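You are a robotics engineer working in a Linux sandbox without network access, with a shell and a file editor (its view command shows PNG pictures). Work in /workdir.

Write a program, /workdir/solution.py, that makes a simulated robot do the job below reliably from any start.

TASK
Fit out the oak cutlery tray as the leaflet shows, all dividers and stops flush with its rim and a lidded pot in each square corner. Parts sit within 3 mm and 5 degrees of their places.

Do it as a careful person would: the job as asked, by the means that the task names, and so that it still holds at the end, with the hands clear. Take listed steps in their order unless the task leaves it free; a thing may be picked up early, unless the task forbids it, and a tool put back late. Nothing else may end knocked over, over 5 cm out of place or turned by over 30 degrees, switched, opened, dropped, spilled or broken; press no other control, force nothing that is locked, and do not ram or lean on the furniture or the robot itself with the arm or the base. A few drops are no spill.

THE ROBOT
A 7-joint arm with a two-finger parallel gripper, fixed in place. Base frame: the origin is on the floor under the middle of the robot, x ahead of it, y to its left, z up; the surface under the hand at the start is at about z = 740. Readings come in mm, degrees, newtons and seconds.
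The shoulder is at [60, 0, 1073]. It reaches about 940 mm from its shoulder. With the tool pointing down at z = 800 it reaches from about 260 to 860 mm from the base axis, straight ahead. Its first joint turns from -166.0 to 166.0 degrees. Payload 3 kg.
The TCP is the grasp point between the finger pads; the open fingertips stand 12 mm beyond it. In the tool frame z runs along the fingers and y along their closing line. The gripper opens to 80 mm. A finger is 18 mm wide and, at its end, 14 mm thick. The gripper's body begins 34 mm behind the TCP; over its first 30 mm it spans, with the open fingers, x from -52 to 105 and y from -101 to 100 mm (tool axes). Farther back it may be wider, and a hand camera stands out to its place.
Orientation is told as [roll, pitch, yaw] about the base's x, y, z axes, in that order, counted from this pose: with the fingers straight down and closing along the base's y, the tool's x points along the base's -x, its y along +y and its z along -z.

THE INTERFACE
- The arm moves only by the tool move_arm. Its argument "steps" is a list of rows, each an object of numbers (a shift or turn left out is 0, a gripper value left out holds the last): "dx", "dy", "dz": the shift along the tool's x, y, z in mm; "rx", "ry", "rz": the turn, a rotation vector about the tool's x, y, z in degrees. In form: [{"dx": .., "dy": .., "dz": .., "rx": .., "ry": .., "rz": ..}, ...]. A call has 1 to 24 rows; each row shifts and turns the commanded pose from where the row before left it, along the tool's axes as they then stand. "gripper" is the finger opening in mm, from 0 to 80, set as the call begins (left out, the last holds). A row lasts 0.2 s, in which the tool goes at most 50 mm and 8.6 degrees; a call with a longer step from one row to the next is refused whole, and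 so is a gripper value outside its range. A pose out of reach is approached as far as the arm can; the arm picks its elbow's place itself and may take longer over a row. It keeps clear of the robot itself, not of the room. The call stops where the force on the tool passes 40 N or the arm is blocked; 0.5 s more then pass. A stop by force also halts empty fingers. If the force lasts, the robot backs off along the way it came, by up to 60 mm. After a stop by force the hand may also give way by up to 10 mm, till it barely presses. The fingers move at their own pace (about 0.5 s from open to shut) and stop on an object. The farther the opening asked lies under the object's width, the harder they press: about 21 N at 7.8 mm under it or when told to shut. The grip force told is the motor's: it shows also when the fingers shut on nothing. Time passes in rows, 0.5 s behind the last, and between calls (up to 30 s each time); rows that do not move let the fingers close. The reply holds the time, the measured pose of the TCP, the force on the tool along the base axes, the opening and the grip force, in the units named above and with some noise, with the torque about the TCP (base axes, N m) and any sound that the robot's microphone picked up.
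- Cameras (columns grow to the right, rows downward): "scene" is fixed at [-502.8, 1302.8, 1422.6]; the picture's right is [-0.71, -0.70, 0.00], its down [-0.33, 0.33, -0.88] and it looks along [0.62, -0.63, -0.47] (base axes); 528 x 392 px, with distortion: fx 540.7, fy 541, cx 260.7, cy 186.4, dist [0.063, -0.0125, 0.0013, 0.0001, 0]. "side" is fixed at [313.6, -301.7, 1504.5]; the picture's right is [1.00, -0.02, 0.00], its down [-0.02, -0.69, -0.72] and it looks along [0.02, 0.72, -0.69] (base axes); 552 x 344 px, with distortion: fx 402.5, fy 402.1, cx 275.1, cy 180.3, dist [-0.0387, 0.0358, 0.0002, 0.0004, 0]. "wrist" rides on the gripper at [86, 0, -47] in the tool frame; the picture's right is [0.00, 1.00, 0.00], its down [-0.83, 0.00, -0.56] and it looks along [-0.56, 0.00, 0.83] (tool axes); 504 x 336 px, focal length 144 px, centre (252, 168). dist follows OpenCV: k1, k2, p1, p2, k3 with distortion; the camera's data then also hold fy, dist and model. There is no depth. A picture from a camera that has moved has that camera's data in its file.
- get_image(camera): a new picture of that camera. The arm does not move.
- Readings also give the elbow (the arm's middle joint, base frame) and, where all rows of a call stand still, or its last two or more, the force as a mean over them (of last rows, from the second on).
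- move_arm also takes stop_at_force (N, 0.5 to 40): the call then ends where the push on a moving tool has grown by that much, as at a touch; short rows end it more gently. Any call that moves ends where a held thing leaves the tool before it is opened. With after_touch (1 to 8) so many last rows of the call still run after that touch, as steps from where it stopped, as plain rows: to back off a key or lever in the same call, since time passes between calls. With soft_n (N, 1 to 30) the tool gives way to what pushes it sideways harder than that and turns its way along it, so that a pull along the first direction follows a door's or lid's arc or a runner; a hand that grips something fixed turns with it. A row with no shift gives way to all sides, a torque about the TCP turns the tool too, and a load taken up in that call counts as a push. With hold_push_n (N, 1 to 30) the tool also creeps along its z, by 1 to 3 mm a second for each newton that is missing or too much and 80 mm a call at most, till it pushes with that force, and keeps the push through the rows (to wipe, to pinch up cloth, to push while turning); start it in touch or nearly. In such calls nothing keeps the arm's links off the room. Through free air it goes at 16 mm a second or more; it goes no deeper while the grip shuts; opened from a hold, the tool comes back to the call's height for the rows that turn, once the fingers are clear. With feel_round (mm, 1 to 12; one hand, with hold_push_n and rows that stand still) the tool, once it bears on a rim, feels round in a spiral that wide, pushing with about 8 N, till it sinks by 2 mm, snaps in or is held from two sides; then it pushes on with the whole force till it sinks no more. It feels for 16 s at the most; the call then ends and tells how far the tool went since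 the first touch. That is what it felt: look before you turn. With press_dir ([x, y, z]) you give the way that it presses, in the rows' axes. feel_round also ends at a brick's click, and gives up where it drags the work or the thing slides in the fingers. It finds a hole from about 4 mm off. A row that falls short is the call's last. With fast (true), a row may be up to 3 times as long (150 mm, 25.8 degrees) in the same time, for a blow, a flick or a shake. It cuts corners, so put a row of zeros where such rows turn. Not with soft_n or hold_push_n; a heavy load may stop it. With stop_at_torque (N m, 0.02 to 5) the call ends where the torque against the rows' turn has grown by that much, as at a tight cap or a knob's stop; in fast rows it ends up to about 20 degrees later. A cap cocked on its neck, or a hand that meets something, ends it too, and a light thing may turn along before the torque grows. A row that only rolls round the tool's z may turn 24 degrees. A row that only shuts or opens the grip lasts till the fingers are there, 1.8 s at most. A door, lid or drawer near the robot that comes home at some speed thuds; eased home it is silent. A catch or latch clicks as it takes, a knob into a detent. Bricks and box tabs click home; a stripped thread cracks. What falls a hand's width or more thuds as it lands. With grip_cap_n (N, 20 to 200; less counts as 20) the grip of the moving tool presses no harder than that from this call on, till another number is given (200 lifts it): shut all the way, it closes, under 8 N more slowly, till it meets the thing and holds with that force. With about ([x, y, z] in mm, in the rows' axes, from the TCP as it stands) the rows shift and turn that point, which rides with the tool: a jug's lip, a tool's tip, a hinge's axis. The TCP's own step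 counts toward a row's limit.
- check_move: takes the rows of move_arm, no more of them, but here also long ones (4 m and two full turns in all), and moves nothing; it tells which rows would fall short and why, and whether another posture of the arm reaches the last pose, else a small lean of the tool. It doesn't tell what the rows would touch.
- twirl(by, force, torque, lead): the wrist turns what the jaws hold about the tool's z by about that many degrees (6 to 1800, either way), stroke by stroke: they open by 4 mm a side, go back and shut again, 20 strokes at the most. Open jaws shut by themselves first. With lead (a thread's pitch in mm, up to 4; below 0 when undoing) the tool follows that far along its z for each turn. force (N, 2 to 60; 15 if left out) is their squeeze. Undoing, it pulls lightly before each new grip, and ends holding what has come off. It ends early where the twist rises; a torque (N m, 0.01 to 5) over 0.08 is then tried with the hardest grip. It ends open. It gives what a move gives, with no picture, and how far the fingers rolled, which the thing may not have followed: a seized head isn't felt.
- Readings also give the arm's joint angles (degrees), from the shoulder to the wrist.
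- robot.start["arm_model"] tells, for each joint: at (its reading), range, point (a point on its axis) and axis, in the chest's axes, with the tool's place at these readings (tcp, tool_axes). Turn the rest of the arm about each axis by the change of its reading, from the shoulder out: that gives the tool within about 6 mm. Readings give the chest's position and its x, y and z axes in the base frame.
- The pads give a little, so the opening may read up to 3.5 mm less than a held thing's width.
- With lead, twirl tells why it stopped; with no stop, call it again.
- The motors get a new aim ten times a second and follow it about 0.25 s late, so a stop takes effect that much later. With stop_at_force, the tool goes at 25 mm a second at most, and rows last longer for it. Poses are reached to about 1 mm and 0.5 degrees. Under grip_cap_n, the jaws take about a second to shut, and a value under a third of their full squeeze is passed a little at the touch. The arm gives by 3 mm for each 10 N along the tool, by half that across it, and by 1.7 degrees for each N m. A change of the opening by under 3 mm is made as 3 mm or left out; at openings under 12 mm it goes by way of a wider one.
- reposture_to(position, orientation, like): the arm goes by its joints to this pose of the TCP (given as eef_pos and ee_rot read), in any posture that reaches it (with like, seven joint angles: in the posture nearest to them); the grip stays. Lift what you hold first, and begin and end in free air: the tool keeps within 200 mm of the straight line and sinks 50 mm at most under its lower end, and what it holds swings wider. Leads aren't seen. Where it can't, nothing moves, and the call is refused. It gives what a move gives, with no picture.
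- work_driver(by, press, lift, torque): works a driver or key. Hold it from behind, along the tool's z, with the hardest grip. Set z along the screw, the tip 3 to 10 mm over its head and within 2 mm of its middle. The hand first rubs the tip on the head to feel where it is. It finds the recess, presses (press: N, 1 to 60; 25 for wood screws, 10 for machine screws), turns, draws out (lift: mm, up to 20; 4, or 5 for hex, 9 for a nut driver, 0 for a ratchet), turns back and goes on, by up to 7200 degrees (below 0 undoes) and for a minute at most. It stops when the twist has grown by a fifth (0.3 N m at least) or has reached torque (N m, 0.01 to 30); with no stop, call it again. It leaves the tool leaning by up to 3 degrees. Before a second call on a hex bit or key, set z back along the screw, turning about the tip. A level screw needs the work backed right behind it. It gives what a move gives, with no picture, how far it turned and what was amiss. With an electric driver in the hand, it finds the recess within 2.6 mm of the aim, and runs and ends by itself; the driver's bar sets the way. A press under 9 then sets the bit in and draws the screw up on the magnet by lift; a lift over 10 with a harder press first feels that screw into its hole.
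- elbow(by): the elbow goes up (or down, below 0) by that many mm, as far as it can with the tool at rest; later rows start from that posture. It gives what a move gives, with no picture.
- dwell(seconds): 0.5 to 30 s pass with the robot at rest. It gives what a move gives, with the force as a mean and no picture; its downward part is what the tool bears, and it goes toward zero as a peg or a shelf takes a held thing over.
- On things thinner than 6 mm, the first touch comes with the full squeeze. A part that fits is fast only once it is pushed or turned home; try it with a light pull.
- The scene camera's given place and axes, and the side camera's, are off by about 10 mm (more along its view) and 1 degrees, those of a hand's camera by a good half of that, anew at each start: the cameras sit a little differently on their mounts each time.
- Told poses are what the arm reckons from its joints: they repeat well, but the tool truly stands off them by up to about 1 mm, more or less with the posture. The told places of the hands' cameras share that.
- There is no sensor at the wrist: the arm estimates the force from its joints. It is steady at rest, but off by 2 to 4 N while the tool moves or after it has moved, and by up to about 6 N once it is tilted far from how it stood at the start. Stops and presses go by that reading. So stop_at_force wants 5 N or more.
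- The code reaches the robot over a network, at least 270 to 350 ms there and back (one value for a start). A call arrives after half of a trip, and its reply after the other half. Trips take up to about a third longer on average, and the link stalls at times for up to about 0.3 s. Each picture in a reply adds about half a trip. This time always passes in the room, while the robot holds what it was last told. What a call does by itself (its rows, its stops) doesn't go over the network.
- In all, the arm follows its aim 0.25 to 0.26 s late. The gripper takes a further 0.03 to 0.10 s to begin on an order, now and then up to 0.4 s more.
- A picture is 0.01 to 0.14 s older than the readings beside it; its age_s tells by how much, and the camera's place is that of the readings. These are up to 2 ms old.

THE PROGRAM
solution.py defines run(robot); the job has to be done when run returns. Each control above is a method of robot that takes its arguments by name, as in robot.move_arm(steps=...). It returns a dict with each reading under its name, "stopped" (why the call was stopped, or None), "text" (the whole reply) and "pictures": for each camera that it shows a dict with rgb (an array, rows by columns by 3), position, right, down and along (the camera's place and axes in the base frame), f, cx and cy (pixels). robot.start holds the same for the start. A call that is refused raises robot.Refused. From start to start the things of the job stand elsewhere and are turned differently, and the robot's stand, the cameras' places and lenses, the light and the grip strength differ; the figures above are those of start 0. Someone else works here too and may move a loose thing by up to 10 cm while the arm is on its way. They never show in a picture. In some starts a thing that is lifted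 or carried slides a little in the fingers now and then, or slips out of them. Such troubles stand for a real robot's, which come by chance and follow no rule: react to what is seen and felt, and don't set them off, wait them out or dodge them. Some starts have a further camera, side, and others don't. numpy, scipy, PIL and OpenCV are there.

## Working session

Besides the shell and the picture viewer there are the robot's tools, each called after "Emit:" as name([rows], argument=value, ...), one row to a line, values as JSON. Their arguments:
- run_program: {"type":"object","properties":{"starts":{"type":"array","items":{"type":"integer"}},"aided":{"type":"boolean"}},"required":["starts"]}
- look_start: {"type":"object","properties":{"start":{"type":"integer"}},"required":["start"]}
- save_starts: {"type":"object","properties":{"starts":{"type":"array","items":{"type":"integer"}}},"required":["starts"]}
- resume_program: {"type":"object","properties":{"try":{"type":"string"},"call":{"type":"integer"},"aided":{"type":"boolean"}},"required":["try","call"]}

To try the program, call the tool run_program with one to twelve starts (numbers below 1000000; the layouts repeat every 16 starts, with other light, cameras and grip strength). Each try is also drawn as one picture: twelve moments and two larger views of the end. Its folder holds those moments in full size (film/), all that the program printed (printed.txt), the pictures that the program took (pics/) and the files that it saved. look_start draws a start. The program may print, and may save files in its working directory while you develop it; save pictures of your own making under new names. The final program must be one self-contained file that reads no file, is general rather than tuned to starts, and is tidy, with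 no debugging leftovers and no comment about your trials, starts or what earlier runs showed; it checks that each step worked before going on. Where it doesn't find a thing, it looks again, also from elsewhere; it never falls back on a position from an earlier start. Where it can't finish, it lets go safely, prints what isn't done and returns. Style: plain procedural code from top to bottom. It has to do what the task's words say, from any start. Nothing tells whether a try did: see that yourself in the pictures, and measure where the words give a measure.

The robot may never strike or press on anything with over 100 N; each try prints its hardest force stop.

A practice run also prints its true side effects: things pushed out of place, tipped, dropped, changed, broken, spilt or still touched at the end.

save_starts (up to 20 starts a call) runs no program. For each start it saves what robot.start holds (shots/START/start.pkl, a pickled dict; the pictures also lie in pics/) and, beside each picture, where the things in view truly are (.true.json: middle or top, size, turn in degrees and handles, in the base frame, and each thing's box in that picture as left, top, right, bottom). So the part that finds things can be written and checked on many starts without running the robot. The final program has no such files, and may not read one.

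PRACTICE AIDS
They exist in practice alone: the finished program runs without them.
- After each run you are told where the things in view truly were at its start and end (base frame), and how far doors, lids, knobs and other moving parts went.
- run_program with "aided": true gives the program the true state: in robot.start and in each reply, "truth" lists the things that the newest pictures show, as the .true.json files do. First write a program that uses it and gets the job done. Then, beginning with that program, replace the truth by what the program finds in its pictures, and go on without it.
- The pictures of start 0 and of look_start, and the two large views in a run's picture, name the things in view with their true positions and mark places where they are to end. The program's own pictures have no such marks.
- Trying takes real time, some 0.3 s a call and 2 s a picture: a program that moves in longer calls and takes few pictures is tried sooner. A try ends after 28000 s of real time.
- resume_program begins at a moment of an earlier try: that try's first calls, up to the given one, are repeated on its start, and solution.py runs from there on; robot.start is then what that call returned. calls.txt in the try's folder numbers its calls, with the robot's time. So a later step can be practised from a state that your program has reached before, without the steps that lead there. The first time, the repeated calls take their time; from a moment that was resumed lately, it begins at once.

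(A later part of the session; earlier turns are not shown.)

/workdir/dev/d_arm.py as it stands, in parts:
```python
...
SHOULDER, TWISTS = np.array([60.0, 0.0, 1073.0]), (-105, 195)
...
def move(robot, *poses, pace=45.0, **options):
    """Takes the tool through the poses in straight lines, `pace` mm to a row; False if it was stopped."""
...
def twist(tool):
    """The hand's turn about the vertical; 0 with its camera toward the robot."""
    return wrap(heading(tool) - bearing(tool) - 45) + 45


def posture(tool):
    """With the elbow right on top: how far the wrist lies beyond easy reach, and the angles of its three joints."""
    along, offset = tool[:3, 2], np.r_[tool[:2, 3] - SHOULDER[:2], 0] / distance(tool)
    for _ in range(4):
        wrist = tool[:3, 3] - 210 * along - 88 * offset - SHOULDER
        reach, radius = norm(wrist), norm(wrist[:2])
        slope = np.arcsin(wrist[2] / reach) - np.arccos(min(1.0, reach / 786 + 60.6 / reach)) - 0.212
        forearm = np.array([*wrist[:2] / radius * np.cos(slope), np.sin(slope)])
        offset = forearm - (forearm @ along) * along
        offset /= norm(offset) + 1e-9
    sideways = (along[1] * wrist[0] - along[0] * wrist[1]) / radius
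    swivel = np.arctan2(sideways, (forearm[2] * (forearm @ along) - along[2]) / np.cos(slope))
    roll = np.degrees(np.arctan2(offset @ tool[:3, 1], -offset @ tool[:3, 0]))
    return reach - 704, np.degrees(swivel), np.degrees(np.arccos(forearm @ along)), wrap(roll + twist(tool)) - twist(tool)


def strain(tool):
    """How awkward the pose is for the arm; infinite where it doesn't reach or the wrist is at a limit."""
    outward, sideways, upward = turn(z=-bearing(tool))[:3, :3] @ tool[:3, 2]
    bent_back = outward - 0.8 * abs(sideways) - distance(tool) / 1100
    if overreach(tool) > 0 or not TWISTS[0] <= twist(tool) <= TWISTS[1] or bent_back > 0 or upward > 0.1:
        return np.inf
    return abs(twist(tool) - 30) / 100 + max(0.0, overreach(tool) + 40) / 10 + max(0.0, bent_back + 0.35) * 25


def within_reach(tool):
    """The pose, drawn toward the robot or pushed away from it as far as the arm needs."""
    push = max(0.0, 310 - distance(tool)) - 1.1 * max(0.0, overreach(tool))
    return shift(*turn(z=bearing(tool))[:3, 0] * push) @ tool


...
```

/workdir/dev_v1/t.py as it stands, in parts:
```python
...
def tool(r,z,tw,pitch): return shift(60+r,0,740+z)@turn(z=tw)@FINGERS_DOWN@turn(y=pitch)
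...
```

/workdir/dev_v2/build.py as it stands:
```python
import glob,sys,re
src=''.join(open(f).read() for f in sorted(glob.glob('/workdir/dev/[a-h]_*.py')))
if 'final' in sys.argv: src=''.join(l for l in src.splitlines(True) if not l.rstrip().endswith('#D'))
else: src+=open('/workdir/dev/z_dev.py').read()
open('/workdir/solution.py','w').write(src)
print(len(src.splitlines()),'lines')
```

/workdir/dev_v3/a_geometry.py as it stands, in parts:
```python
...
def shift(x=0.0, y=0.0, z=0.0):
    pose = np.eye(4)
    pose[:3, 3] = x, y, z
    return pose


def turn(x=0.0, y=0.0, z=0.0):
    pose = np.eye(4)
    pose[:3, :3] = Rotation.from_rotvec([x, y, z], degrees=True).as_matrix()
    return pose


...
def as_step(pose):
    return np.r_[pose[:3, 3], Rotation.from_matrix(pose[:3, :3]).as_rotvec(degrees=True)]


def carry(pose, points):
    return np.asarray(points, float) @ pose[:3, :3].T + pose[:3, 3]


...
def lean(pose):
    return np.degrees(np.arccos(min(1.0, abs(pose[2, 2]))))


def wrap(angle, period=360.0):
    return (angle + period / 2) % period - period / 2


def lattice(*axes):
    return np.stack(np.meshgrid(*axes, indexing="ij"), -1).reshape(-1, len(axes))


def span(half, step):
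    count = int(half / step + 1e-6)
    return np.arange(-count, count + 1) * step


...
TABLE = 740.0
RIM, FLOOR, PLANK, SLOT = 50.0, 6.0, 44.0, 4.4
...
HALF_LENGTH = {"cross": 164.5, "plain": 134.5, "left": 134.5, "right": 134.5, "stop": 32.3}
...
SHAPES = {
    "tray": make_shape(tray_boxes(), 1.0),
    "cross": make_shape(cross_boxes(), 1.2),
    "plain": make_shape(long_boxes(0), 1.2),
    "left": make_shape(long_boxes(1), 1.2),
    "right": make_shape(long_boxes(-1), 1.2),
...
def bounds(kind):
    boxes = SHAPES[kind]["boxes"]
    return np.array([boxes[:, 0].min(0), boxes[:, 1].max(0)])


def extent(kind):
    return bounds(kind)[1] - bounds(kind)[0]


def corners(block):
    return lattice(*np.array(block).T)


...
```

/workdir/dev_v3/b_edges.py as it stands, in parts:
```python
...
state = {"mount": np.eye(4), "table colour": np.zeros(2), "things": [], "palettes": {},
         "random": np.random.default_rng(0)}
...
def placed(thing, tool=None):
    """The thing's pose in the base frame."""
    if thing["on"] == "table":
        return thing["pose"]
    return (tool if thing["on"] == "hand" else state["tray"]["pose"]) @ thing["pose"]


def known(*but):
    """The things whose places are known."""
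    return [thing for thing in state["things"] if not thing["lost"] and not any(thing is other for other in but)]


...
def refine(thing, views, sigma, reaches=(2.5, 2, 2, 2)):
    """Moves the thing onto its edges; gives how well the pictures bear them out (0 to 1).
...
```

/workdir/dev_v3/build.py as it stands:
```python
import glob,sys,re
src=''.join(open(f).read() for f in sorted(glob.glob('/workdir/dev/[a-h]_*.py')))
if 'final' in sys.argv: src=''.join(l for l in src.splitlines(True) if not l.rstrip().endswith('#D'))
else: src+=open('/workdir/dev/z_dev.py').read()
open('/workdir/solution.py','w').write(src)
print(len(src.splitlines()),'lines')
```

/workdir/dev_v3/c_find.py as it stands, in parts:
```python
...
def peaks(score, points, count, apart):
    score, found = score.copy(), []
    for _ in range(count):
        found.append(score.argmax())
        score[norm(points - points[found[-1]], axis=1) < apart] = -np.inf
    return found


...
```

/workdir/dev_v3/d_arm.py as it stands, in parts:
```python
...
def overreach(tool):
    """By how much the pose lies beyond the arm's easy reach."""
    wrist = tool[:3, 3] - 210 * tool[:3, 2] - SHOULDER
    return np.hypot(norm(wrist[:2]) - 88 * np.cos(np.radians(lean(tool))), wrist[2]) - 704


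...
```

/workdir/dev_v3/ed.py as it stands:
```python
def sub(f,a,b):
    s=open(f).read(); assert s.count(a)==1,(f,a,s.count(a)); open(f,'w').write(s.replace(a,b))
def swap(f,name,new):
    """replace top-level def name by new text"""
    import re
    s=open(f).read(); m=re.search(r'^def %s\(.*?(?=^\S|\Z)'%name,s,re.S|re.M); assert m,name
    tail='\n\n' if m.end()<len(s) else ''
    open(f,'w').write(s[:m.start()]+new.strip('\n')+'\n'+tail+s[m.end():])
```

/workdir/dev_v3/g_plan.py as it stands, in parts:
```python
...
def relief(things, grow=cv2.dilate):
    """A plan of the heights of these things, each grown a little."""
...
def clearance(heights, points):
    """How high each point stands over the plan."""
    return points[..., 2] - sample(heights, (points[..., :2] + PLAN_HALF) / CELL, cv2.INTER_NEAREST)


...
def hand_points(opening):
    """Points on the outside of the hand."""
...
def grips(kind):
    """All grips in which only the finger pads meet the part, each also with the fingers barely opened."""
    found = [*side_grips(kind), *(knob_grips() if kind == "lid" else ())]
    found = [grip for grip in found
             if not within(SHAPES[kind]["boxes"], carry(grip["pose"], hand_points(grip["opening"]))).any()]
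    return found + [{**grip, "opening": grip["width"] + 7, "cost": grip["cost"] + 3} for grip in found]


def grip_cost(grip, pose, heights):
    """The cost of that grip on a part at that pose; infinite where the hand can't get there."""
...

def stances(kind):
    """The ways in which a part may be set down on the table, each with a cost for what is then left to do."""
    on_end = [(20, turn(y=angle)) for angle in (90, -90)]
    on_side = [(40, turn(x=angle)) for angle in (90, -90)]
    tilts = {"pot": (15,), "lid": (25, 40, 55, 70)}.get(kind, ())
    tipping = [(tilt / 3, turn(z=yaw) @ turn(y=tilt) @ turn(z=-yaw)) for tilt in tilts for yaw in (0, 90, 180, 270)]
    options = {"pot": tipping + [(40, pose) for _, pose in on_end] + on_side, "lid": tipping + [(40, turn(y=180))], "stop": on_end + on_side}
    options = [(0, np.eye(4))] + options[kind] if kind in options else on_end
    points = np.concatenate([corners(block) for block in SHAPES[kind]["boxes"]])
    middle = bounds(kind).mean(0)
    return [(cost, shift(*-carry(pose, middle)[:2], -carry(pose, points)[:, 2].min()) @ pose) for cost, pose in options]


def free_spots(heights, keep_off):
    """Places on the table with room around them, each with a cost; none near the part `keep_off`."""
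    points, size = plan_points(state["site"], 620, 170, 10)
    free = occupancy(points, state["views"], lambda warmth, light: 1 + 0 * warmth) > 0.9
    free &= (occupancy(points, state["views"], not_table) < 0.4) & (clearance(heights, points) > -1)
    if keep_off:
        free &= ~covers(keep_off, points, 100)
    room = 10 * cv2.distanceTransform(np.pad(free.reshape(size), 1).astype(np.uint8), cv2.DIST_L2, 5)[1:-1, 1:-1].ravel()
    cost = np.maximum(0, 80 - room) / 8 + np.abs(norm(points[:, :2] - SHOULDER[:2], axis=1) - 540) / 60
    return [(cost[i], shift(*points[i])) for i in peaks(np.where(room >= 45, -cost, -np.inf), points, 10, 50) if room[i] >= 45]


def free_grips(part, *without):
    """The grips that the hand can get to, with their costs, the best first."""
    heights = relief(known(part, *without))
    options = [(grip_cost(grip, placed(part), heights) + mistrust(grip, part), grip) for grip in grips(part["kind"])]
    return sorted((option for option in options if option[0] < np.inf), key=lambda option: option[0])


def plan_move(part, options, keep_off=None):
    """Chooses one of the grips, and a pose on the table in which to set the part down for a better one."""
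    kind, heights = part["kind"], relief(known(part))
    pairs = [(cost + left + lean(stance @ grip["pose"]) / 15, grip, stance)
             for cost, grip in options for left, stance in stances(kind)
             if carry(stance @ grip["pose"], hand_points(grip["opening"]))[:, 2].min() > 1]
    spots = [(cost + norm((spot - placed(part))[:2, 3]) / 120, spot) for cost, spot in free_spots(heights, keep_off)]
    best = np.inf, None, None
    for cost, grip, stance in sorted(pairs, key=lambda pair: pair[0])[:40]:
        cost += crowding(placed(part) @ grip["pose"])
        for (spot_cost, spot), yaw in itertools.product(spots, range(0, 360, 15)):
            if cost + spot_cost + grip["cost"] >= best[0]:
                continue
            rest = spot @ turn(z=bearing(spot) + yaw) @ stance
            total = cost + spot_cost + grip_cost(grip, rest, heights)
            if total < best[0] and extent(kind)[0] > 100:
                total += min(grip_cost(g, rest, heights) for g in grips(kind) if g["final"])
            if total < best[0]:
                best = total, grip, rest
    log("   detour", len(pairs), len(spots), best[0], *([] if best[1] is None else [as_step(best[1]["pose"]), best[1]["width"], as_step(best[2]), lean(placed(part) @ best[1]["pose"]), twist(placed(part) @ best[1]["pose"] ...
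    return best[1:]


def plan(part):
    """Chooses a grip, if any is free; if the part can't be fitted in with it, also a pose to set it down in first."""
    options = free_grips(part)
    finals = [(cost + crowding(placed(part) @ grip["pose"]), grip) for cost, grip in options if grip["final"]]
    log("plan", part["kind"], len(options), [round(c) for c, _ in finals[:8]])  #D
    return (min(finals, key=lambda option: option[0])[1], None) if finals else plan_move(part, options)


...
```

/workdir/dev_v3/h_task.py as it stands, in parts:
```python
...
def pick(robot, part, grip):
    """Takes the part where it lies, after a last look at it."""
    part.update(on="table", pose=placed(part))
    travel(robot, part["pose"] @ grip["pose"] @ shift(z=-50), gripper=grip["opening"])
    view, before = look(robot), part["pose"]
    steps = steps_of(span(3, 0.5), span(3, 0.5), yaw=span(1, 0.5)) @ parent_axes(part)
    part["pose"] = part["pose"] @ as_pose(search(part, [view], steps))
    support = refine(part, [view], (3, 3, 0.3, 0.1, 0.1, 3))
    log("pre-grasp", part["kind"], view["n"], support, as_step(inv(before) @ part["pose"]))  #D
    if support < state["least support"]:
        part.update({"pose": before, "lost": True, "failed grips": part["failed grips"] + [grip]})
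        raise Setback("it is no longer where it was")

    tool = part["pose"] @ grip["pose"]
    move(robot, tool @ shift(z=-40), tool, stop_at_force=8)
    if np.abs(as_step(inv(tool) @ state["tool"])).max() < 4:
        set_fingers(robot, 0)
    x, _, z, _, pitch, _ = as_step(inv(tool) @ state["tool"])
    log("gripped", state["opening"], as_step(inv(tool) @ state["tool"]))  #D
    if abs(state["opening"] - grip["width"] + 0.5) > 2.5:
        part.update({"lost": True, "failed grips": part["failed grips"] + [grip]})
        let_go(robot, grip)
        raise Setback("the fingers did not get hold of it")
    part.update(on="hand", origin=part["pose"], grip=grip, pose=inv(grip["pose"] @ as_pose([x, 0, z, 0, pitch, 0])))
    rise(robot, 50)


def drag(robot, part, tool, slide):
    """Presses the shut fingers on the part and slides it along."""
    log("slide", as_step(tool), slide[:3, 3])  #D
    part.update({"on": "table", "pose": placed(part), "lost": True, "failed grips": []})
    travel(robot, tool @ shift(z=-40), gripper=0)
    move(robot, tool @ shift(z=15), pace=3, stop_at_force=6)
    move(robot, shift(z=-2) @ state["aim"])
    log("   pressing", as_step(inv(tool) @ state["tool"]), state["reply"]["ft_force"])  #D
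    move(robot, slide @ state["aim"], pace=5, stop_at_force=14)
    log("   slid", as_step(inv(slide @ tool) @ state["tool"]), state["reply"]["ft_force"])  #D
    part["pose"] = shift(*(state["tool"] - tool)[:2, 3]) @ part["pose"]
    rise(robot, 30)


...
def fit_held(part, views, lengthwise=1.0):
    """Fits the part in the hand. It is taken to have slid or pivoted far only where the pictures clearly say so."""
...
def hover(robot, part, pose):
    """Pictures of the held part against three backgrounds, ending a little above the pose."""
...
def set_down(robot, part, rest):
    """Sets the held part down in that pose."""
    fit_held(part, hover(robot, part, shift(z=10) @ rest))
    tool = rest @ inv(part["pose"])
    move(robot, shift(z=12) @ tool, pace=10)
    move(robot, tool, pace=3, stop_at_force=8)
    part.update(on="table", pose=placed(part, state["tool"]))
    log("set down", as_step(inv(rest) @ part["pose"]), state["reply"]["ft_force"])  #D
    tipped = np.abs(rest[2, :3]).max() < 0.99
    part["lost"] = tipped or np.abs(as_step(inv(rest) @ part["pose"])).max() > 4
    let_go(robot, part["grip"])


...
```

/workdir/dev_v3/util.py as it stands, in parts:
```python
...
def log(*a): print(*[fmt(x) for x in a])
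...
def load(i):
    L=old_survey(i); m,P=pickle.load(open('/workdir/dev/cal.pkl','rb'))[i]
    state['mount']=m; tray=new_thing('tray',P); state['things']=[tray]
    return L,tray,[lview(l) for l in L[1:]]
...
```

```bash
cd /workdir/dev; cat > /tmp/e.py <<'EOF'
exec(open('ed.py').read())
sub('d_arm.py','''    roll = np.degrees(np.arctan2(offset @ tool[:3, 1], -offset @ tool[:3, 0]))
    return reach - 704, np.degrees(swivel), np.degrees(np.arccos(forearm @ along)), wrap(roll + twist(tool)) - twist(tool)
''','''    roll = np.degrees(np.arctan2(-offset @ tool[:3, 1], -offset @ tool[:3, 0]))
    return reach - 704, abs(np.degrees(swivel)), np.degrees(np.arccos(forearm @ along)), roll
''')
swap('d_arm.py','strain','''
def strain(tool):
    """How awkward the pose is for the arm; infinite where it doesn't reach or the wrist is at a limit."""
    (beyond, swivel, bend, roll), upright = posture(tool), twist(tool)
    roll = upright + wrap(roll - upright)
    margins = np.array([-beyond, 135 - swivel, bend - swivel / 4, 170 - bend,
                        min(roll, upright) - TWISTS[0], TWISTS[1] - max(roll, upright)])
    if margins.min() < 0 or tool[2, 2] > 0.1:
        return np.inf
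    return abs(roll - 30) / 100 + np.maximum(0, [40, 30, 15, 15, 5, 5] - margins).sum() / 10
''')
sub('d_arm.py','overreach(tool))','posture(tool)[0])')
swap('g_plan.py','stances','''
def stances(kind):
    """The ways in which a part may be set down at a spot, each with a cost for what is then left to do.

    A long divider stands on end and leans toward the spot's x, on the tray's wall.
    """
    on_end, on_side = [turn(y=90), turn(y=-90)], [turn(x=90), turn(x=-90)]
    if kind == "stop":
        options = [(0, np.eye(4))] + [(20, pose) for pose in on_end] + [(40, pose) for pose in on_side]
    elif kind in HALF_LENGTH:
        options = [(20, turn(y=2.5) @ turn(z=yaw) @ pose) for pose in on_end for yaw in (90, -90)]
    else:
        tilts, others = ((15,), on_end + on_side) if kind == "pot" else ((25, 40, 55, 70), [turn(y=180)])
        options = [(tilt / 3, turn(z=yaw) @ turn(y=tilt) @ turn(z=-yaw)) for tilt in tilts for yaw in (0, 90, 180, 270)]
        options += [(0, np.eye(4))] + [(40, pose) for pose in others]
    points = np.concatenate([corners(block) for block in SHAPES[kind]["boxes"]])
    middle = bounds(kind).mean(0)
    return [(cost, shift(*-carry(pose, middle)[:2], -carry(pose, points)[:, 2].min()) @ pose) for cost, pose in options]


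def leaning_spots(kind, heights):
    """Free places around the tray's front where a long divider can lean on it, each with a cost."""
    places = [(0, x, -141, 90) for x in range(-135, 136, 45)]
    places += [(2, 171 * side, -141, 90 + side * angle) for side in (-1, 1) for angle in range(15, 90, 15)]
    places += [(0, 171 * side, y, 90 + side * 90) for side in (-1, 1) for y in (-115, -50, 0)]
    spots = [(cost, state["tray"]["pose"] @ shift(x, y) @ turn(z=yaw)) for cost, x, y, yaw in places]
    overhang = (HALF_LENGTH[kind] - RIM) * np.tan(np.radians(2.5))
    return [(cost, spot @ shift(overhang - 5)) for cost, spot in spots
            if clearance(heights, carry(spot, lattice([-8, -16], span(28, 7), [3]))).min() > 0]
''')
sub('g_plan.py','''    return [(cost[i], shift(*points[i])) for i in peaks(np.where(room >= 45, -cost, -np.inf), points, 10, 50) if room[i] >= 45]
''','''    best = [i for i in peaks(np.where(room >= 45, -cost, -np.inf), points, 10, 50) if room[i] >= 45]
    return [(cost[i], shift(*points[i]) @ turn(z=yaw)) for i in best for yaw in range(0, 360, 15)]
''')
swap('g_plan.py','plan_move','''
def plan_move(part, options, keep_off=None):
    """Chooses one of the grips, and a pose on the table in which to set the part down for a better one."""
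    kind, heights = part["kind"], relief(known(part))
    long, finals = extent(kind)[0] > 100, [grip for grip in grips(kind) if grip["final"] and grip["cost"] < 10]
    pairs = [(cost + left + lean(stance @ grip["pose"]) / 15, grip, stance)
             for cost, grip in options for left, stance in stances(kind)
             if carry(stance @ grip["pose"], hand_points(grip["opening"]))[:, 2].min() > 1]
    spots = leaning_spots(kind, heights) if long else free_spots(heights, keep_off)
    spots = [(cost + norm((spot - placed(part))[:2, 3]) / 120, spot) for cost, spot in spots]
    best, regrips = (np.inf, None, None), {}
    for cost, grip, stance in sorted(pairs, key=lambda pair: pair[0])[:40]:
        cost += crowding(placed(part) @ grip["pose"])
        for spot_cost, spot in spots:
            total, rest = cost + spot_cost, spot @ stance
            if total + grip["cost"] < best[0]:
                total += grip_cost(grip, rest, heights)
                if long and total < best[0]:
                    if rest.tobytes() not in regrips:
                        regrips[rest.tobytes()] = min(grip_cost(final, rest, heights) for final in finals)
                    total += regrips[rest.tobytes()]
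                if total < best[0]:
                    best = total, grip, rest
    log("   detour", len(pairs), len(spots), best[0], *([] if best[1] is None else [as_step(best[1]["pose"]), best[1]["width"], as_step(inv(state["site"]) @ best[2]), lean(placed(part) @ best[1]["pose"]), twist(placed(part) @ best[1]["pose"]), lean(best[2] @ best[1]["pose"]), np.array(posture(best[2] @ best[1]["pose"]))]))  #D
    return best[1:]
''')
sub('h_task.py','''    fit_held(part, hover(robot, part, shift(z=10) @ rest))''','''    fit_held(part, hover(robot, part, shift(z=45) @ rest))''')
sub('h_task.py','''    support = refine(part, [view], (3, 3, 0.3, 0.1, 0.1, 3))''','''    tilt = 0.1 if np.abs(before[2, :3]).max() > 0.9999 else 1.5
    support = refine(part, [view], (3, 3, 0.3, tilt, tilt, 3))''')
sub('h_task.py','''    move(robot, shift(z=-2) @ state["aim"])
''','')
sub('h_task.py','''    move(robot, slide @ state["aim"], pace=5, stop_at_force=14)''','''    move(robot, slide @ state["aim"], pace=4, stop_at_force=16, hold_push_n=6)
    state["aim"] = state["tool"]''')
EOF
python3 /tmp/e.py; grep -n overreach [a-h]_*.py; cat > t4.py <<'EOF'
exec(open('util.py').read())
import time
st,part,views=pickle.load(open(f'stuck/016_23.pkl','rb')); state.update(st)
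S0=state['site'].copy()
sites=[shift(x,y,TABLE)@turn(z=a) for x,y,a in ((569,-428,-135),(286,499,-45),(645,50,-90),(357,569,-45))]
import glob
for f in sorted(glob.glob('/workdir/runs/009_start*/log.pkl'))[:0]: pass
cal=pickle.load(open('/workdir/dev/cal.pkl','rb'))
sites=[]
for i in range(16):
    P=cal[i][1]; 
    if carry(inv(P),SHOULDER)[1]>0: P=P@turn(z=180)
    if not any(norm((P-q)[:2,3])<10 for q in sites): sites.append(P)
base=[(t,inv(S0)@t['pose']) for t in state['things'] if t['on']=='table']
def crowding(t): return 0.
for S in sites:
    state['site']=S
    for t,rel in base: t['pose']=S@rel
    print('== shoulder',carry(inv(S),SHOULDER))
    for kind,flip in (('cross',90),('plain',-90)):
        part['kind']=kind; part['pose']=S@shift(0,0,54)@turn(z=40)@turn(x=flip); t0=time.time()
        g,rest=plan(part)
        if g is not None:
            part['pose']=rest; g2,_=plan(part); print('     ',as_step(g2['pose']),np.array(posture(rest@g2['pose'])),(rest@g2['pose'])[2,3],time.time()-t0)
EOF
OMP_NUM_THREADS=1 python3 t4.py | grep -v '^plan.*\[\]' | cut -c1-220
```

```text
== shoulder [ 192.09 -512.01  333.  ]
   detour 336 23 42.19 [-13.03 0.83 22.00 89.44 -11.77 -11.77] 44.00 [155.99 -141.12 163.82 -2.07 -90.16 2.29] 15.00 108.89 77.77 [-141.38 5.71 115.60 -3.77]
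plan cross 760 [6 9 13 14 15 16 17 17]
      [ 13.25   0.    32.   180.    -0.     0.  ] [-255.92   53.54  104.55   21.34] 916.9619277818078 1.8931405544281006
   detour 286 23 43.79 [-15.00 -1.00 22.00 0.00 127.28 127.28] 44.00 [171.38 -137.22 133.88 -70.83 67.43 67.29] 0.00 -72.75 87.32 [-278.17 63.84 95.74 -17.11]
plan plain 702 [7 10 12 12 14 14 15 15]
      [-63.35   0.    32.     0.   180.     0.  ] [-84.19   2.65 135.97  -4.57] 937.0123203182092 1.567523717880249
== shoulder [  50.23 -594.3   333.  ]
   detour 336 23 44.71 [-13.03 0.83 22.00 89.44 -11.77 -11.77] 44.00 [189.01 -130.04 163.87 21.50 -88.47 25.82] 15.00 125.37 77.82 [-101.47 32.40 114.62 21.71]
plan cross 724 [7 10 10 12 13 14 14 15]
      [ 13.25   0.    32.   180.    -0.     0.  ] [-363.97  109.     85.51   15.69] 917.0997955957641 1.4124083518981934
   detour 306 23 47.63 [-15.00 -1.00 22.00 -90.00 -0.00 -0.00] 44.00 [151.71 -153.41 133.90 -25.73 86.96 21.42] 0.00 122.81 87.18 [-353.89 110.62 82.98 169.13]
plan plain 680 [7 10 12 12 14 15 15 15]
      [-63.35   0.    32.     0.   180.     0.  ] [-76.24  37.74 129.52 -29.05] 937.1814970192981 1.2841334342956543
== shoulder [ 192.21 -611.8   333.  ]
   detour 336 23 44.30 [-13.03 0.83 22.00 89.44 -11.77 -11.77] 44.00 [185.51 -125.49 163.84 33.26 -85.90 37.48] 15.00 112.22 77.82 [-93.63 30.89 116.20 21.29]
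plan cross 718 [6 9 10 12 13 13 14 15]
      [ 13.25   0.    32.   180.    -0.     0.  ] [-354.43  106.13   85.83   16.71] 917.1145177444116 1.2864477634429932
   detour 298 23 47.37 [-15.00 -1.00 22.00 -90.00 -0.00 -0.00] 44.00 [155.49 -157.75 133.93 -37.29 83.84 33.09] 0.00 110.61 87.18 [-358.69 113.95 82.55 169.72]
plan plain 686 [7 10 11 12 13 14 14 15]
      [-63.35   0.    32.     0.   180.     0.  ] [-80.25  39.49 128.26 -29.81] 937.1670042593736 1.1769611835479736
== shoulder [  57.33 -661.75  333.  ]
   detour 336 23 45.63 [-13.47 0.83 22.00 89.44 11.77 11.77] 44.00 [189.01 -130.04 163.87 110.03 26.74 -108.55] 15.00 125.19 72.18 [-314.45 113.51 59.30 154.79]
plan cross 608 [7 10 10 12 13 14 14 15]
      [-13.25   0.    32.     0.   180.     0.  ] [-303.81  109.64   83.47   20.54] 917.099795595764 1.2014763355255127
   detour 298 23 53.40 [-63.57 -0.83 22.00 15.70 119.27 119.27] 44.00 [186.53 -126.56 133.88 100.86 39.05 -98.93] 15.00 -60.67 77.82 [-78.31 44.07 115.57 32.77]
plan plain 618 [9 12 12 14 14 15 15 17]
      [-63.35   0.    32.     0.   180.     0.  ] [-348.11  128.99   78.18   16.94] 937.1902445710136 1.1988780498504639
== shoulder [ 242.37 -562.47  333.  ]
   detour 336 23 42.28 [-13.03 0.83 22.00 89.44 -11.77 -11.77] 44.00 [155.99 -141.12 163.82 -2.07 -90.16 2.29] 15.00 106.09 77.77 [-85.72 10.35 122.38 -7.67]
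plan cross 726 [6 9 10 13 14 15 17 17]
      [ 13.25   0.    32.   180.    -0.     0.  ] [-190.92   53.81  108.87   26.41] 916.9619277818078 1.3143668174743652
   detour 298 23 46.28 [-15.00 -1.00 22.00 -90.00 -0.00 -0.00] 44.00 [160.26 -160.96 133.96 -48.70 79.57 44.66] 0.00 104.81 87.21 [-370.46 101.04 85.23 170.01]
plan plain 690 [7 10 10 12 13 13 15 15]
      [-63.35   0.    32.     0.   180.     0.  ] [-100.36   31.27  128.71  -23.52] 937.1538488895027 1.2548739910125732
== shoulder [ 149.82 -595.29  333.  ]
   detour 336 23 44.25 [-13.03 0.83 22.00 89.44 -11.77 -11.77] 44.00 [189.01 -130.04 163.87 21.50 -88.47 25.82] 15.00 115.67 77.82 [-90.07 23.77 119.05 16.72]
plan cross 700 [6 9 10 12 13 13 14 15]
      [ 13.25   0.    32.   180.    -0.     0.  ] [-336.07   93.9    88.9    18.76] 917.0997955957641 1.3318345546722412
   detour 298 23 46.59 [-15.00 -1.00 22.00 -90.00 -0.00 -0.00] 44.00 [155.49 -157.75 133.93 -37.29 83.84 33.09] 0.00 113.76 87.18 [-357.42 106.29 83.93 169.10]
plan plain 686 [7 10 11 12 13 14 14 15]
      [-63.35   0.    32.     0.   180.     0.  ] [-82.09  34.94 129.85 -26.9 ] 937.1670042593736 1.2544655799865723
== shoulder [ 145.65 -508.53  333.  ]
   detour 336 23 42.21 [-13.03 0.83 22.00 89.44 -11.77 -11.77] 44.00 [155.99 -141.12 163.82 -2.07 -90.16 2.29] 15.00 113.68 77.77 [-147.32 1.05 115.07 -0.83]
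plan cross 754 [6 9 10 13 14 15 17 17]
      [ 13.25   0.    32.   180.    -0.     0.  ] [-284.6    57.78  101.51   20.08] 916.9619277818078 1.444298505783081
   detour 286 23 43.35 [-15.00 -1.00 22.00 0.00 127.28 127.28] 44.00 [171.38 -137.22 133.88 -70.83 67.43 67.29] 0.00 -68.37 87.32 [-259.72 58.51 98.34 -17.81]
plan plain 698 [6 9 11 12 13 14 14 14]
      [-63.35   0.    32.     0.   180.     0.  ] [-87.74   2.76 135.46  -0.72] 937.0123203182092 1.3154423236846924
== shoulder [  92.21 -462.3   333.  ]
   detour 332 23 42.04 [-13.03 0.83 22.00 89.44 -11.77 -11.77] 44.00 [169.98 -137.09 163.85 -68.08 -71.52 -71.01] 15.00 118.61 72.32 [-293.71 48.08 88.28 -19.14]
plan cross 754 [6 9 10 13 14 15 16 17]
      [ 13.25   0.    32.   180.    -0.     0.  ] [-128.04    8.88  127.79    2.76] 916.9344611901769 1.4325861930847168
   detour 286 23 43.05 [-15.00 -1.00 22.00 0.00 127.28 127.28] 44.00 [171.38 -137.22 133.88 -70.83 67.43 67.29] 0.00 -64.09 87.32 [-262.63 49.65 100.82 -15.75]
plan plain 708 [6 9 10 11 12 13 13 14]
      [-63.35   0.    32.     0.   180.     0.  ] [-130.18    8.93  129.53    3.  ] 937.0123203182094 1.337327480316162
== shoulder [ 150.53 -444.72  333.  ]
   detour 324 23 41.98 [-13.03 0.83 22.00 89.44 -11.77 -11.77] 44.00 [-172.13 -93.95 162.59 70.27 -67.30 67.80] 15.00 110.77 72.68 [-120.85 31.06 108.65 21.25]
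plan cross 717 [7 10 10 12 13 14 14 15]
      [ 13.25   0.    32.   180.    -0.     0.  ] [-373.57  109.41   85.41    9.74] 915.9808878091815 1.4513506889343262
   detour 286 23 43.14 [-15.00 -1.00 22.00 0.00 127.28 127.28] 44.00 [171.38 -137.22 133.88 -70.83 67.43 67.29] 0.00 -71.30 87.32 [-308.93 54.19 96.71 -13.12]
plan plain 710 [6 9 10 12 12 13 13 14]
      [-63.35   0.    32.     0.   180.     0.  ] [-151.42    2.18  127.38   -1.36] 937.0123203182093 1.294646978378296
== shoulder [  49.44 -494.78  333.  ]
   detour 336 23 42.04 [-13.03 0.83 22.00 89.44 -11.77 -11.77] 44.00 [169.98 -137.09 163.85 -68.08 -71.52 -71.01] 15.00 124.49 72.32 [-244.06 46.30 91.78 -21.61]
plan cross 546 [6 9 11 14 14 16 17 18]
      [ 13.25   0.    32.   180.    -0.     0.  ] [-90.68  13.7  132.27   6.59] 916.9344611901768 1.4158313274383545
   detour 290 23 42.99 [-15.00 -1.00 22.00 0.00 127.28 127.28] 44.00 [171.38 -137.22 133.88 -70.83 67.43 67.29] 0.00 -58.51 87.32 [-214.14 48.86 104.57 -19.19]
plan plain 518 [6 9 11 11 13 13 14 14]
      [-63.35   0.    32.     0.   180.     0.  ] [-92.81  13.86 133.82   6.97] 937.0123203182092 1.249619722366333
== shoulder [ 142.53 -612.52  333.  ]
   detour 336 23 45.08 [-13.03 0.83 22.00 89.44 -11.77 -11.77] 44.00 [189.01 -130.04 163.87 21.50 -88.47 25.82] 15.00 116.74 77.82 [-74.83 25.05 120.84 18.29]
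plan cross 694 [6 9 10 12 13 13 14 15]
      [ 13.25   0.    32.   180.    -0.     0.  ] [-325.     95.98   88.2    19.66] 917.0997955957641 1.2870500087738037
   detour 306 23 48.38 [-15.00 -1.00 22.00 -90.00 -0.00 -0.00] 44.00 [155.49 -157.75 133.93 -37.29 83.84 33.09] 0.00 114.82 87.18 [-341.26 106.48 83.43 167.64]
plan plain 686 [9 12 13 14 15 16 16 16]
      [-63.35   0.    32.     0.   180.     0.  ] [-64.43  35.89 132.13 -28.68] 937.1670042593736 1.216993808746338
```

```bash
cd /workdir/dev; sed -i 's/\[40, 30, 15, 15, 5, 5\]/[40, 45, 15, 15, 5, 5]/' d_arm.py; python3 build.py; cat > show_run.sh <<'EOF'
#!/bin/bash
# usage: show_run.sh RUNDIR [lines]
sed -n '/INJECTED\|SETBACK/,$p' /workdir/runs/$1/dev.txt | grep -v 'variants\| again \|fits\|locate\|  tray\|settle\|stopped: inj\|detour 0\|slipped out' | cut -c1-${3:-190} | head -${2:-40}
EOF
chmod +x show_run.sh
```

```text
1773 lines
```

Emit:
run_program(starts=[20,33,34,36,37,38], aided=true)

```text
start 20: the program ran to its end; ended at 688 s after 278 calls; force stops 0; side effects: none; picture: runs/019_start20/film.png
truly, at the start (base frame, mm): cross divider middle [421.0, -598.0, 766.0], turned -45.0 degrees; housed divider middle [785.0, -194.0, 766.0], turned -135.0 degrees; plain divider middle [719.0, -260.0, 766.0], turned -135.0 degrees; plain divider middle [818.0, -161.0, 766.0], turned -135.0 degrees; housed divider middle [752.0, -226.0, 766.0], turned -135.0 degrees; lane stop middle [262.0, -544.0, 766.0], turned -135.0 degrees; walnut pot middle [469.0, -758.0, 768.0], turned 45.0 degrees; pot lid middle [258.0, -772.0, 753.0], turned -134.0 degrees; lane stop middle [194.0, -612.0, 766.0], turned -135.0 degrees; walnut pot middle [379.0, -703.0, 768.0], turned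 158.0 degrees; pot lid middle [231.0, -661.0, 753.0], turned -121.0 degrees; oak cutlery tray middle [569.0, -428.0, 765.0], turned -135.0 degrees
truly, at the end (base frame, mm): cross divider middle [386.0, -665.0, 744.0], turned -27.0 degrees; housed divider middle [785.0, -194.0, 766.0], turned -135.0 degrees; plain divider middle [719.0, -260.0, 766.0], turned -135.0 degrees; plain divider middle [818.0, -161.0, 766.0], turned -135.0 degrees; housed divider middle [752.0, -226.0, 766.0], turned -135.0 degrees; lane stop middle [262.0, -544.0, 766.0], turned -135.0 degrees; walnut pot middle [831.0, -25.0, 768.0], turned 45.0 degrees; pot lid middle [258.0, -772.0, 753.0], turned -134.0 degrees; lane stop middle [194.0, -612.0, 766.0], turned -135.0 degrees; walnut pot middle [124.0, -731.0, 768.0], turned 120.0 degrees; pot lid middle [231.0, -661.0, 753.0], turned -121.0 degrees; oak cutlery tray middle [569.0, -428.0, 765.0], turned -135.0 degrees; leaflet middle [770.0, -694.0, 873.0], turned -132.0 degrees
cross divider: it slipped out of the fingers
cross divider: it is no longer where it was
Not fitted: cross divider

start 33: the program ran to its end; ended at 1113 s after 558 calls; force stops 1, the hardest at 84 N; side effects: insert cross on the floor; insert cross is still touched; picture: runs/019_start33/film.png
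truly, at the start (base frame, mm): cross divider middle [671.0, -175.0, 766.0], turned 0.0 degrees; housed divider middle [642.0, 369.0, 766.0], turned -90.0 degrees; plain divider middle [642.0, 275.0, 766.0], turned -90.0 degrees; plain divider middle [642.0, 415.0, 766.0], turned -90.0 degrees; housed divider middle [642.0, 322.0, 766.0], turned -90.0 degrees; lane stop middle [520.0, -250.0, 766.0], turned -90.0 degrees; walnut pot middle [811.0, -366.0, 768.0], turned -56.0 degrees; pot lid middle [546.0, -440.0, 753.0], turned -35.0 degrees; lane stop middle [520.0, -345.0, 766.0], turned -90.0 degrees; walnut pot middle [704.0, -287.0, 768.0], turned -40.0 degrees; pot lid middle [715.0, -390.0, 753.0], turned 140.0 degrees
truly, at the end (base frame, mm): cross divider middle [228.0, -48.0, 90.0], turned -12.0 degrees; housed divider middle [642.0, 369.0, 766.0], turned -90.0 degrees; plain divider middle [642.0, 275.0, 766.0], turned -90.0 degrees; plain divider middle [642.0, 415.0, 766.0], turned -90.0 degrees; housed divider middle [642.0, 322.0, 766.0], turned -90.0 degrees; lane stop middle [520.0, -273.0, 765.0], turned -91.0 degrees; walnut pot middle [811.0, -366.0, 768.0], turned -56.0 degrees; pot lid middle [546.0, -440.0, 753.0], turned -35.0 degrees; lane stop middle [520.0, -345.0, 766.0], turned -90.0 degrees; walnut pot middle [704.0, -287.0, 768.0], turned -40.0 degrees; pot lid middle [715.0, -390.0, 753.0], turned 140.0 degrees
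cross divider: it slipped out of the fingers
cross divider: it slipped out of the fingers
cross divider: it is no longer where it was
cross divider: it is no longer where it was
cross divider: the arm was stopped on its way
cross divider: it is no longer where it was
cross divider: the arm fell short
cross divider: the hand can't get at it
cross divider: the hand can't get at it
Not fitted: cross divider

start 34: the program ran to its end; ended at 1811 s after 703 calls; force stops 0; side effects: none; picture: runs/019_start34/film.png
truly, at the start (base frame, mm): cross divider middle [528.0, 421.0, 766.0], turned 45.0 degrees; housed divider middle [123.0, 785.0, 766.0], turned -45.0 degrees; plain divider middle [189.0, 719.0, 766.0], turned -45.0 degrees; plain divider middle [90.0, 818.0, 766.0], turned -45.0 degrees; housed divider middle [156.0, 752.0, 766.0], turned -45.0 degrees; lane stop middle [474.0, 262.0, 766.0], turned -45.0 degrees; walnut pot middle [657.0, 130.0, 768.0], turned -21.0 degrees; pot lid middle [731.0, 463.0, 753.0], turned -168.0 degrees; lane stop middle [541.0, 194.0, 766.0], turned -45.0 degrees; walnut pot middle [553.0, 324.0, 768.0], turned 101.0 degrees; pot lid middle [611.0, 399.0, 753.0], turned 107.0 degrees
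truly, at the end (base frame, mm): cross divider middle [551.0, 505.0, 744.0], turned 45.0 degrees; housed divider middle [123.0, 785.0, 766.0], turned -45.0 degrees; plain divider middle [189.0, 719.0, 766.0], turned -45.0 degrees; plain divider middle [90.0, 818.0, 766.0], turned -45.0 degrees; housed divider middle [156.0, 752.0, 766.0], turned -45.0 degrees; lane stop middle [474.0, 262.0, 766.0], turned -45.0 degrees; walnut pot middle [657.0, 130.0, 768.0], turned -21.0 degrees; pot lid middle [731.0, 463.0, 753.0], turned -168.0 degrees; lane stop middle [541.0, 194.0, 766.0], turned -45.0 degrees; walnut pot middle [618.0, 222.0, 768.0], turned 45.0 degrees; pot lid middle [668.0, 300.0, 753.0], turned 75.0 degrees; oak cutlery tray middle [350.0, 577.0, 765.0], turned -45.0 degrees; leaflet middle [561.0, 857.0, 873.0], turned -59.0 degrees
cross divider: it slipped out of the fingers
cross divider: it is nowhere to be seen
cross divider: it is nowhere to be seen
cross divider: it is nowhere to be seen
cross divider: it is nowhere to be seen
cross divider: it is nowhere to be seen
Not fitted: cross divider

start 36: the program ran to its end; ended at 667 s after 285 calls; force stops 0; side effects: none; picture: runs/019_start36/film.png
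truly, at the start (base frame, mm): cross divider middle [421.0, -598.0, 766.0], turned -45.0 degrees; housed divider middle [785.0, -194.0, 766.0], turned -135.0 degrees; plain divider middle [719.0, -260.0, 766.0], turned -135.0 degrees; plain divider middle [818.0, -161.0, 766.0], turned -135.0 degrees; housed divider middle [752.0, -227.0, 766.0], turned -135.0 degrees; lane stop middle [262.0, -545.0, 766.0], turned -135.0 degrees; walnut pot middle [468.0, -758.0, 768.0], turned 45.0 degrees; pot lid middle [258.0, -773.0, 753.0], turned -134.0 degrees; lane stop middle [194.0, -612.0, 766.0], turned -135.0 degrees; walnut pot middle [379.0, -703.0, 768.0], turned 158.0 degrees; pot lid middle [231.0, -661.0, 753.0], turned -121.0 degrees; oak cutlery tray middle [569.0, -428.0, 765.0], turned -135.0 degrees
truly, at the end (base frame, mm): cross divider middle [376.0, -676.0, 744.0], turned -34.0 degrees; housed divider middle [785.0, -194.0, 766.0], turned -135.0 degrees; plain divider middle [719.0, -260.0, 766.0], turned -135.0 degrees; plain divider middle [818.0, -161.0, 766.0], turned -135.0 degrees; housed divider middle [752.0, -227.0, 766.0], turned -135.0 degrees; lane stop middle [262.0, -545.0, 766.0], turned -135.0 degrees; walnut pot middle [186.0, -839.0, 768.0], turned -15.0 degrees; pot lid middle [258.0, -773.0, 753.0], turned -134.0 degrees; lane stop middle [194.0, -612.0, 766.0], turned -135.0 degrees; walnut pot middle [124.0, -731.0, 768.0], turned 120.0 degrees; pot lid middle [830.0, -25.0, 753.0], turned -75.0 degrees; oak cutlery tray middle [569.0, -428.0, 765.0], turned -135.0 degrees; leaflet middle [770.0, -694.0, 873.0], turned -132.0 degrees
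cross divider: it slipped out of the fingers
Not fitted: cross divider

start 37: the program ran to its end; ended at 1225 s after 583 calls; force stops 0; side effects: insert cross is still touched; picture: runs/019_start37/film.png
truly, at the start (base frame, mm): cross divider middle [457.0, 421.0, 766.0], turned 45.0 degrees; housed divider middle [52.0, 785.0, 766.0], turned -45.0 degrees; plain divider middle [118.0, 719.0, 766.0], turned -45.0 degrees; plain divider middle [19.0, 818.0, 766.0], turned -45.0 degrees; housed divider middle [85.0, 752.0, 766.0], turned -45.0 degrees; lane stop middle [403.0, 262.0, 766.0], turned -45.0 degrees; walnut pot middle [552.0, 351.0, 768.0], turned 88.0 degrees; pot lid middle [508.0, 242.0, 753.0], turned -69.0 degrees; lane stop middle [470.0, 194.0, 766.0], turned -45.0 degrees; walnut pot middle [670.0, 383.0, 768.0], turned 175.0 degrees; pot lid middle [635.0, 191.0, 753.0], turned -34.0 degrees
truly, at the end (base frame, mm): cross divider middle [278.0, 319.0, 992.0], turned -129.0 degrees; housed divider middle [52.0, 785.0, 766.0], turned -45.0 degrees; plain divider middle [118.0, 719.0, 766.0], turned -45.0 degrees; plain divider middle [19.0, 818.0, 766.0], turned -45.0 degrees; housed divider middle [85.0, 752.0, 766.0], turned -45.0 degrees; lane stop middle [403.0, 262.0, 766.0], turned -45.0 degrees; walnut pot middle [552.0, 351.0, 768.0], turned 88.0 degrees; pot lid middle [513.0, 238.0, 753.0], turned -61.0 degrees; lane stop middle [470.0, 194.0, 766.0], turned -45.0 degrees; walnut pot middle [670.0, 383.0, 768.0], turned 175.0 degrees; pot lid middle [635.0, 191.0, 753.0], turned -34.0 degrees; oak cutlery tray middle [285.0, 572.0, 765.0], turned -46.0 degrees
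cross divider: it slipped out of the fingers
cross divider: it is no longer where it was
cross divider: it is no longer where it was
cross divider: the arm was stopped on its way
cross divider: it is no longer where it was
cross divider: the arm fell short
cross divider: it is nowhere to be seen
Not fitted: cross divider

start 38: the program ran to its end; ended at 682 s after 279 calls; force stops 2, the hardest at 40 N; side effects: none; picture: runs/019_start38/film.png
truly, at the start (base frame, mm): cross divider middle [671.0, -75.0, 766.0], turned 0.0 degrees; housed divider middle [642.0, 468.0, 766.0], turned -90.0 degrees; plain divider middle [642.0, 375.0, 766.0], turned -90.0 degrees; plain divider middle [642.0, 515.0, 766.0], turned -90.0 degrees; housed divider middle [642.0, 422.0, 766.0], turned -90.0 degrees; lane stop middle [520.0, -150.0, 766.0], turned -90.0 degrees; walnut pot middle [706.0, -153.0, 768.0], turned 173.0 degrees; pot lid middle [608.0, -174.0, 753.0], turned -124.0 degrees; lane stop middle [520.0, -245.0, 766.0], turned -90.0 degrees; walnut pot middle [813.0, -260.0, 768.0], turned 52.0 degrees; pot lid middle [556.0, -372.0, 753.0], turned 27.0 degrees; oak cutlery tray middle [655.0, 150.0, 765.0], turned -90.0 degrees
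truly, at the end (base frame, mm): cross divider middle [686.0, -134.0, 744.0], turned -8.0 degrees; housed divider middle [642.0, 468.0, 766.0], turned -90.0 degrees; plain divider middle [642.0, 375.0, 766.0], turned -90.0 degrees; plain divider middle [642.0, 515.0, 766.0], turned -90.0 degrees; housed divider middle [642.0, 422.0, 766.0], turned -90.0 degrees; lane stop middle [520.0, -170.0, 765.0], turned -91.0 degrees; walnut pot middle [705.0, -188.0, 768.0], turned 172.0 degrees; pot lid middle [609.0, -182.0, 753.0], turned -121.0 degrees; lane stop middle [520.0, -245.0, 766.0], turned -90.0 degrees; walnut pot middle [813.0, -260.0, 768.0], turned 52.0 degrees; pot lid middle [556.0, -372.0, 753.0], turned 27.0 degrees; oak cutlery tray middle [655.0, 150.0, 765.0], turned -90.0 degrees
cross divider: it slipped out of the fingers
cross divider: it slipped out of the fingers
Not fitted: cross divider
```

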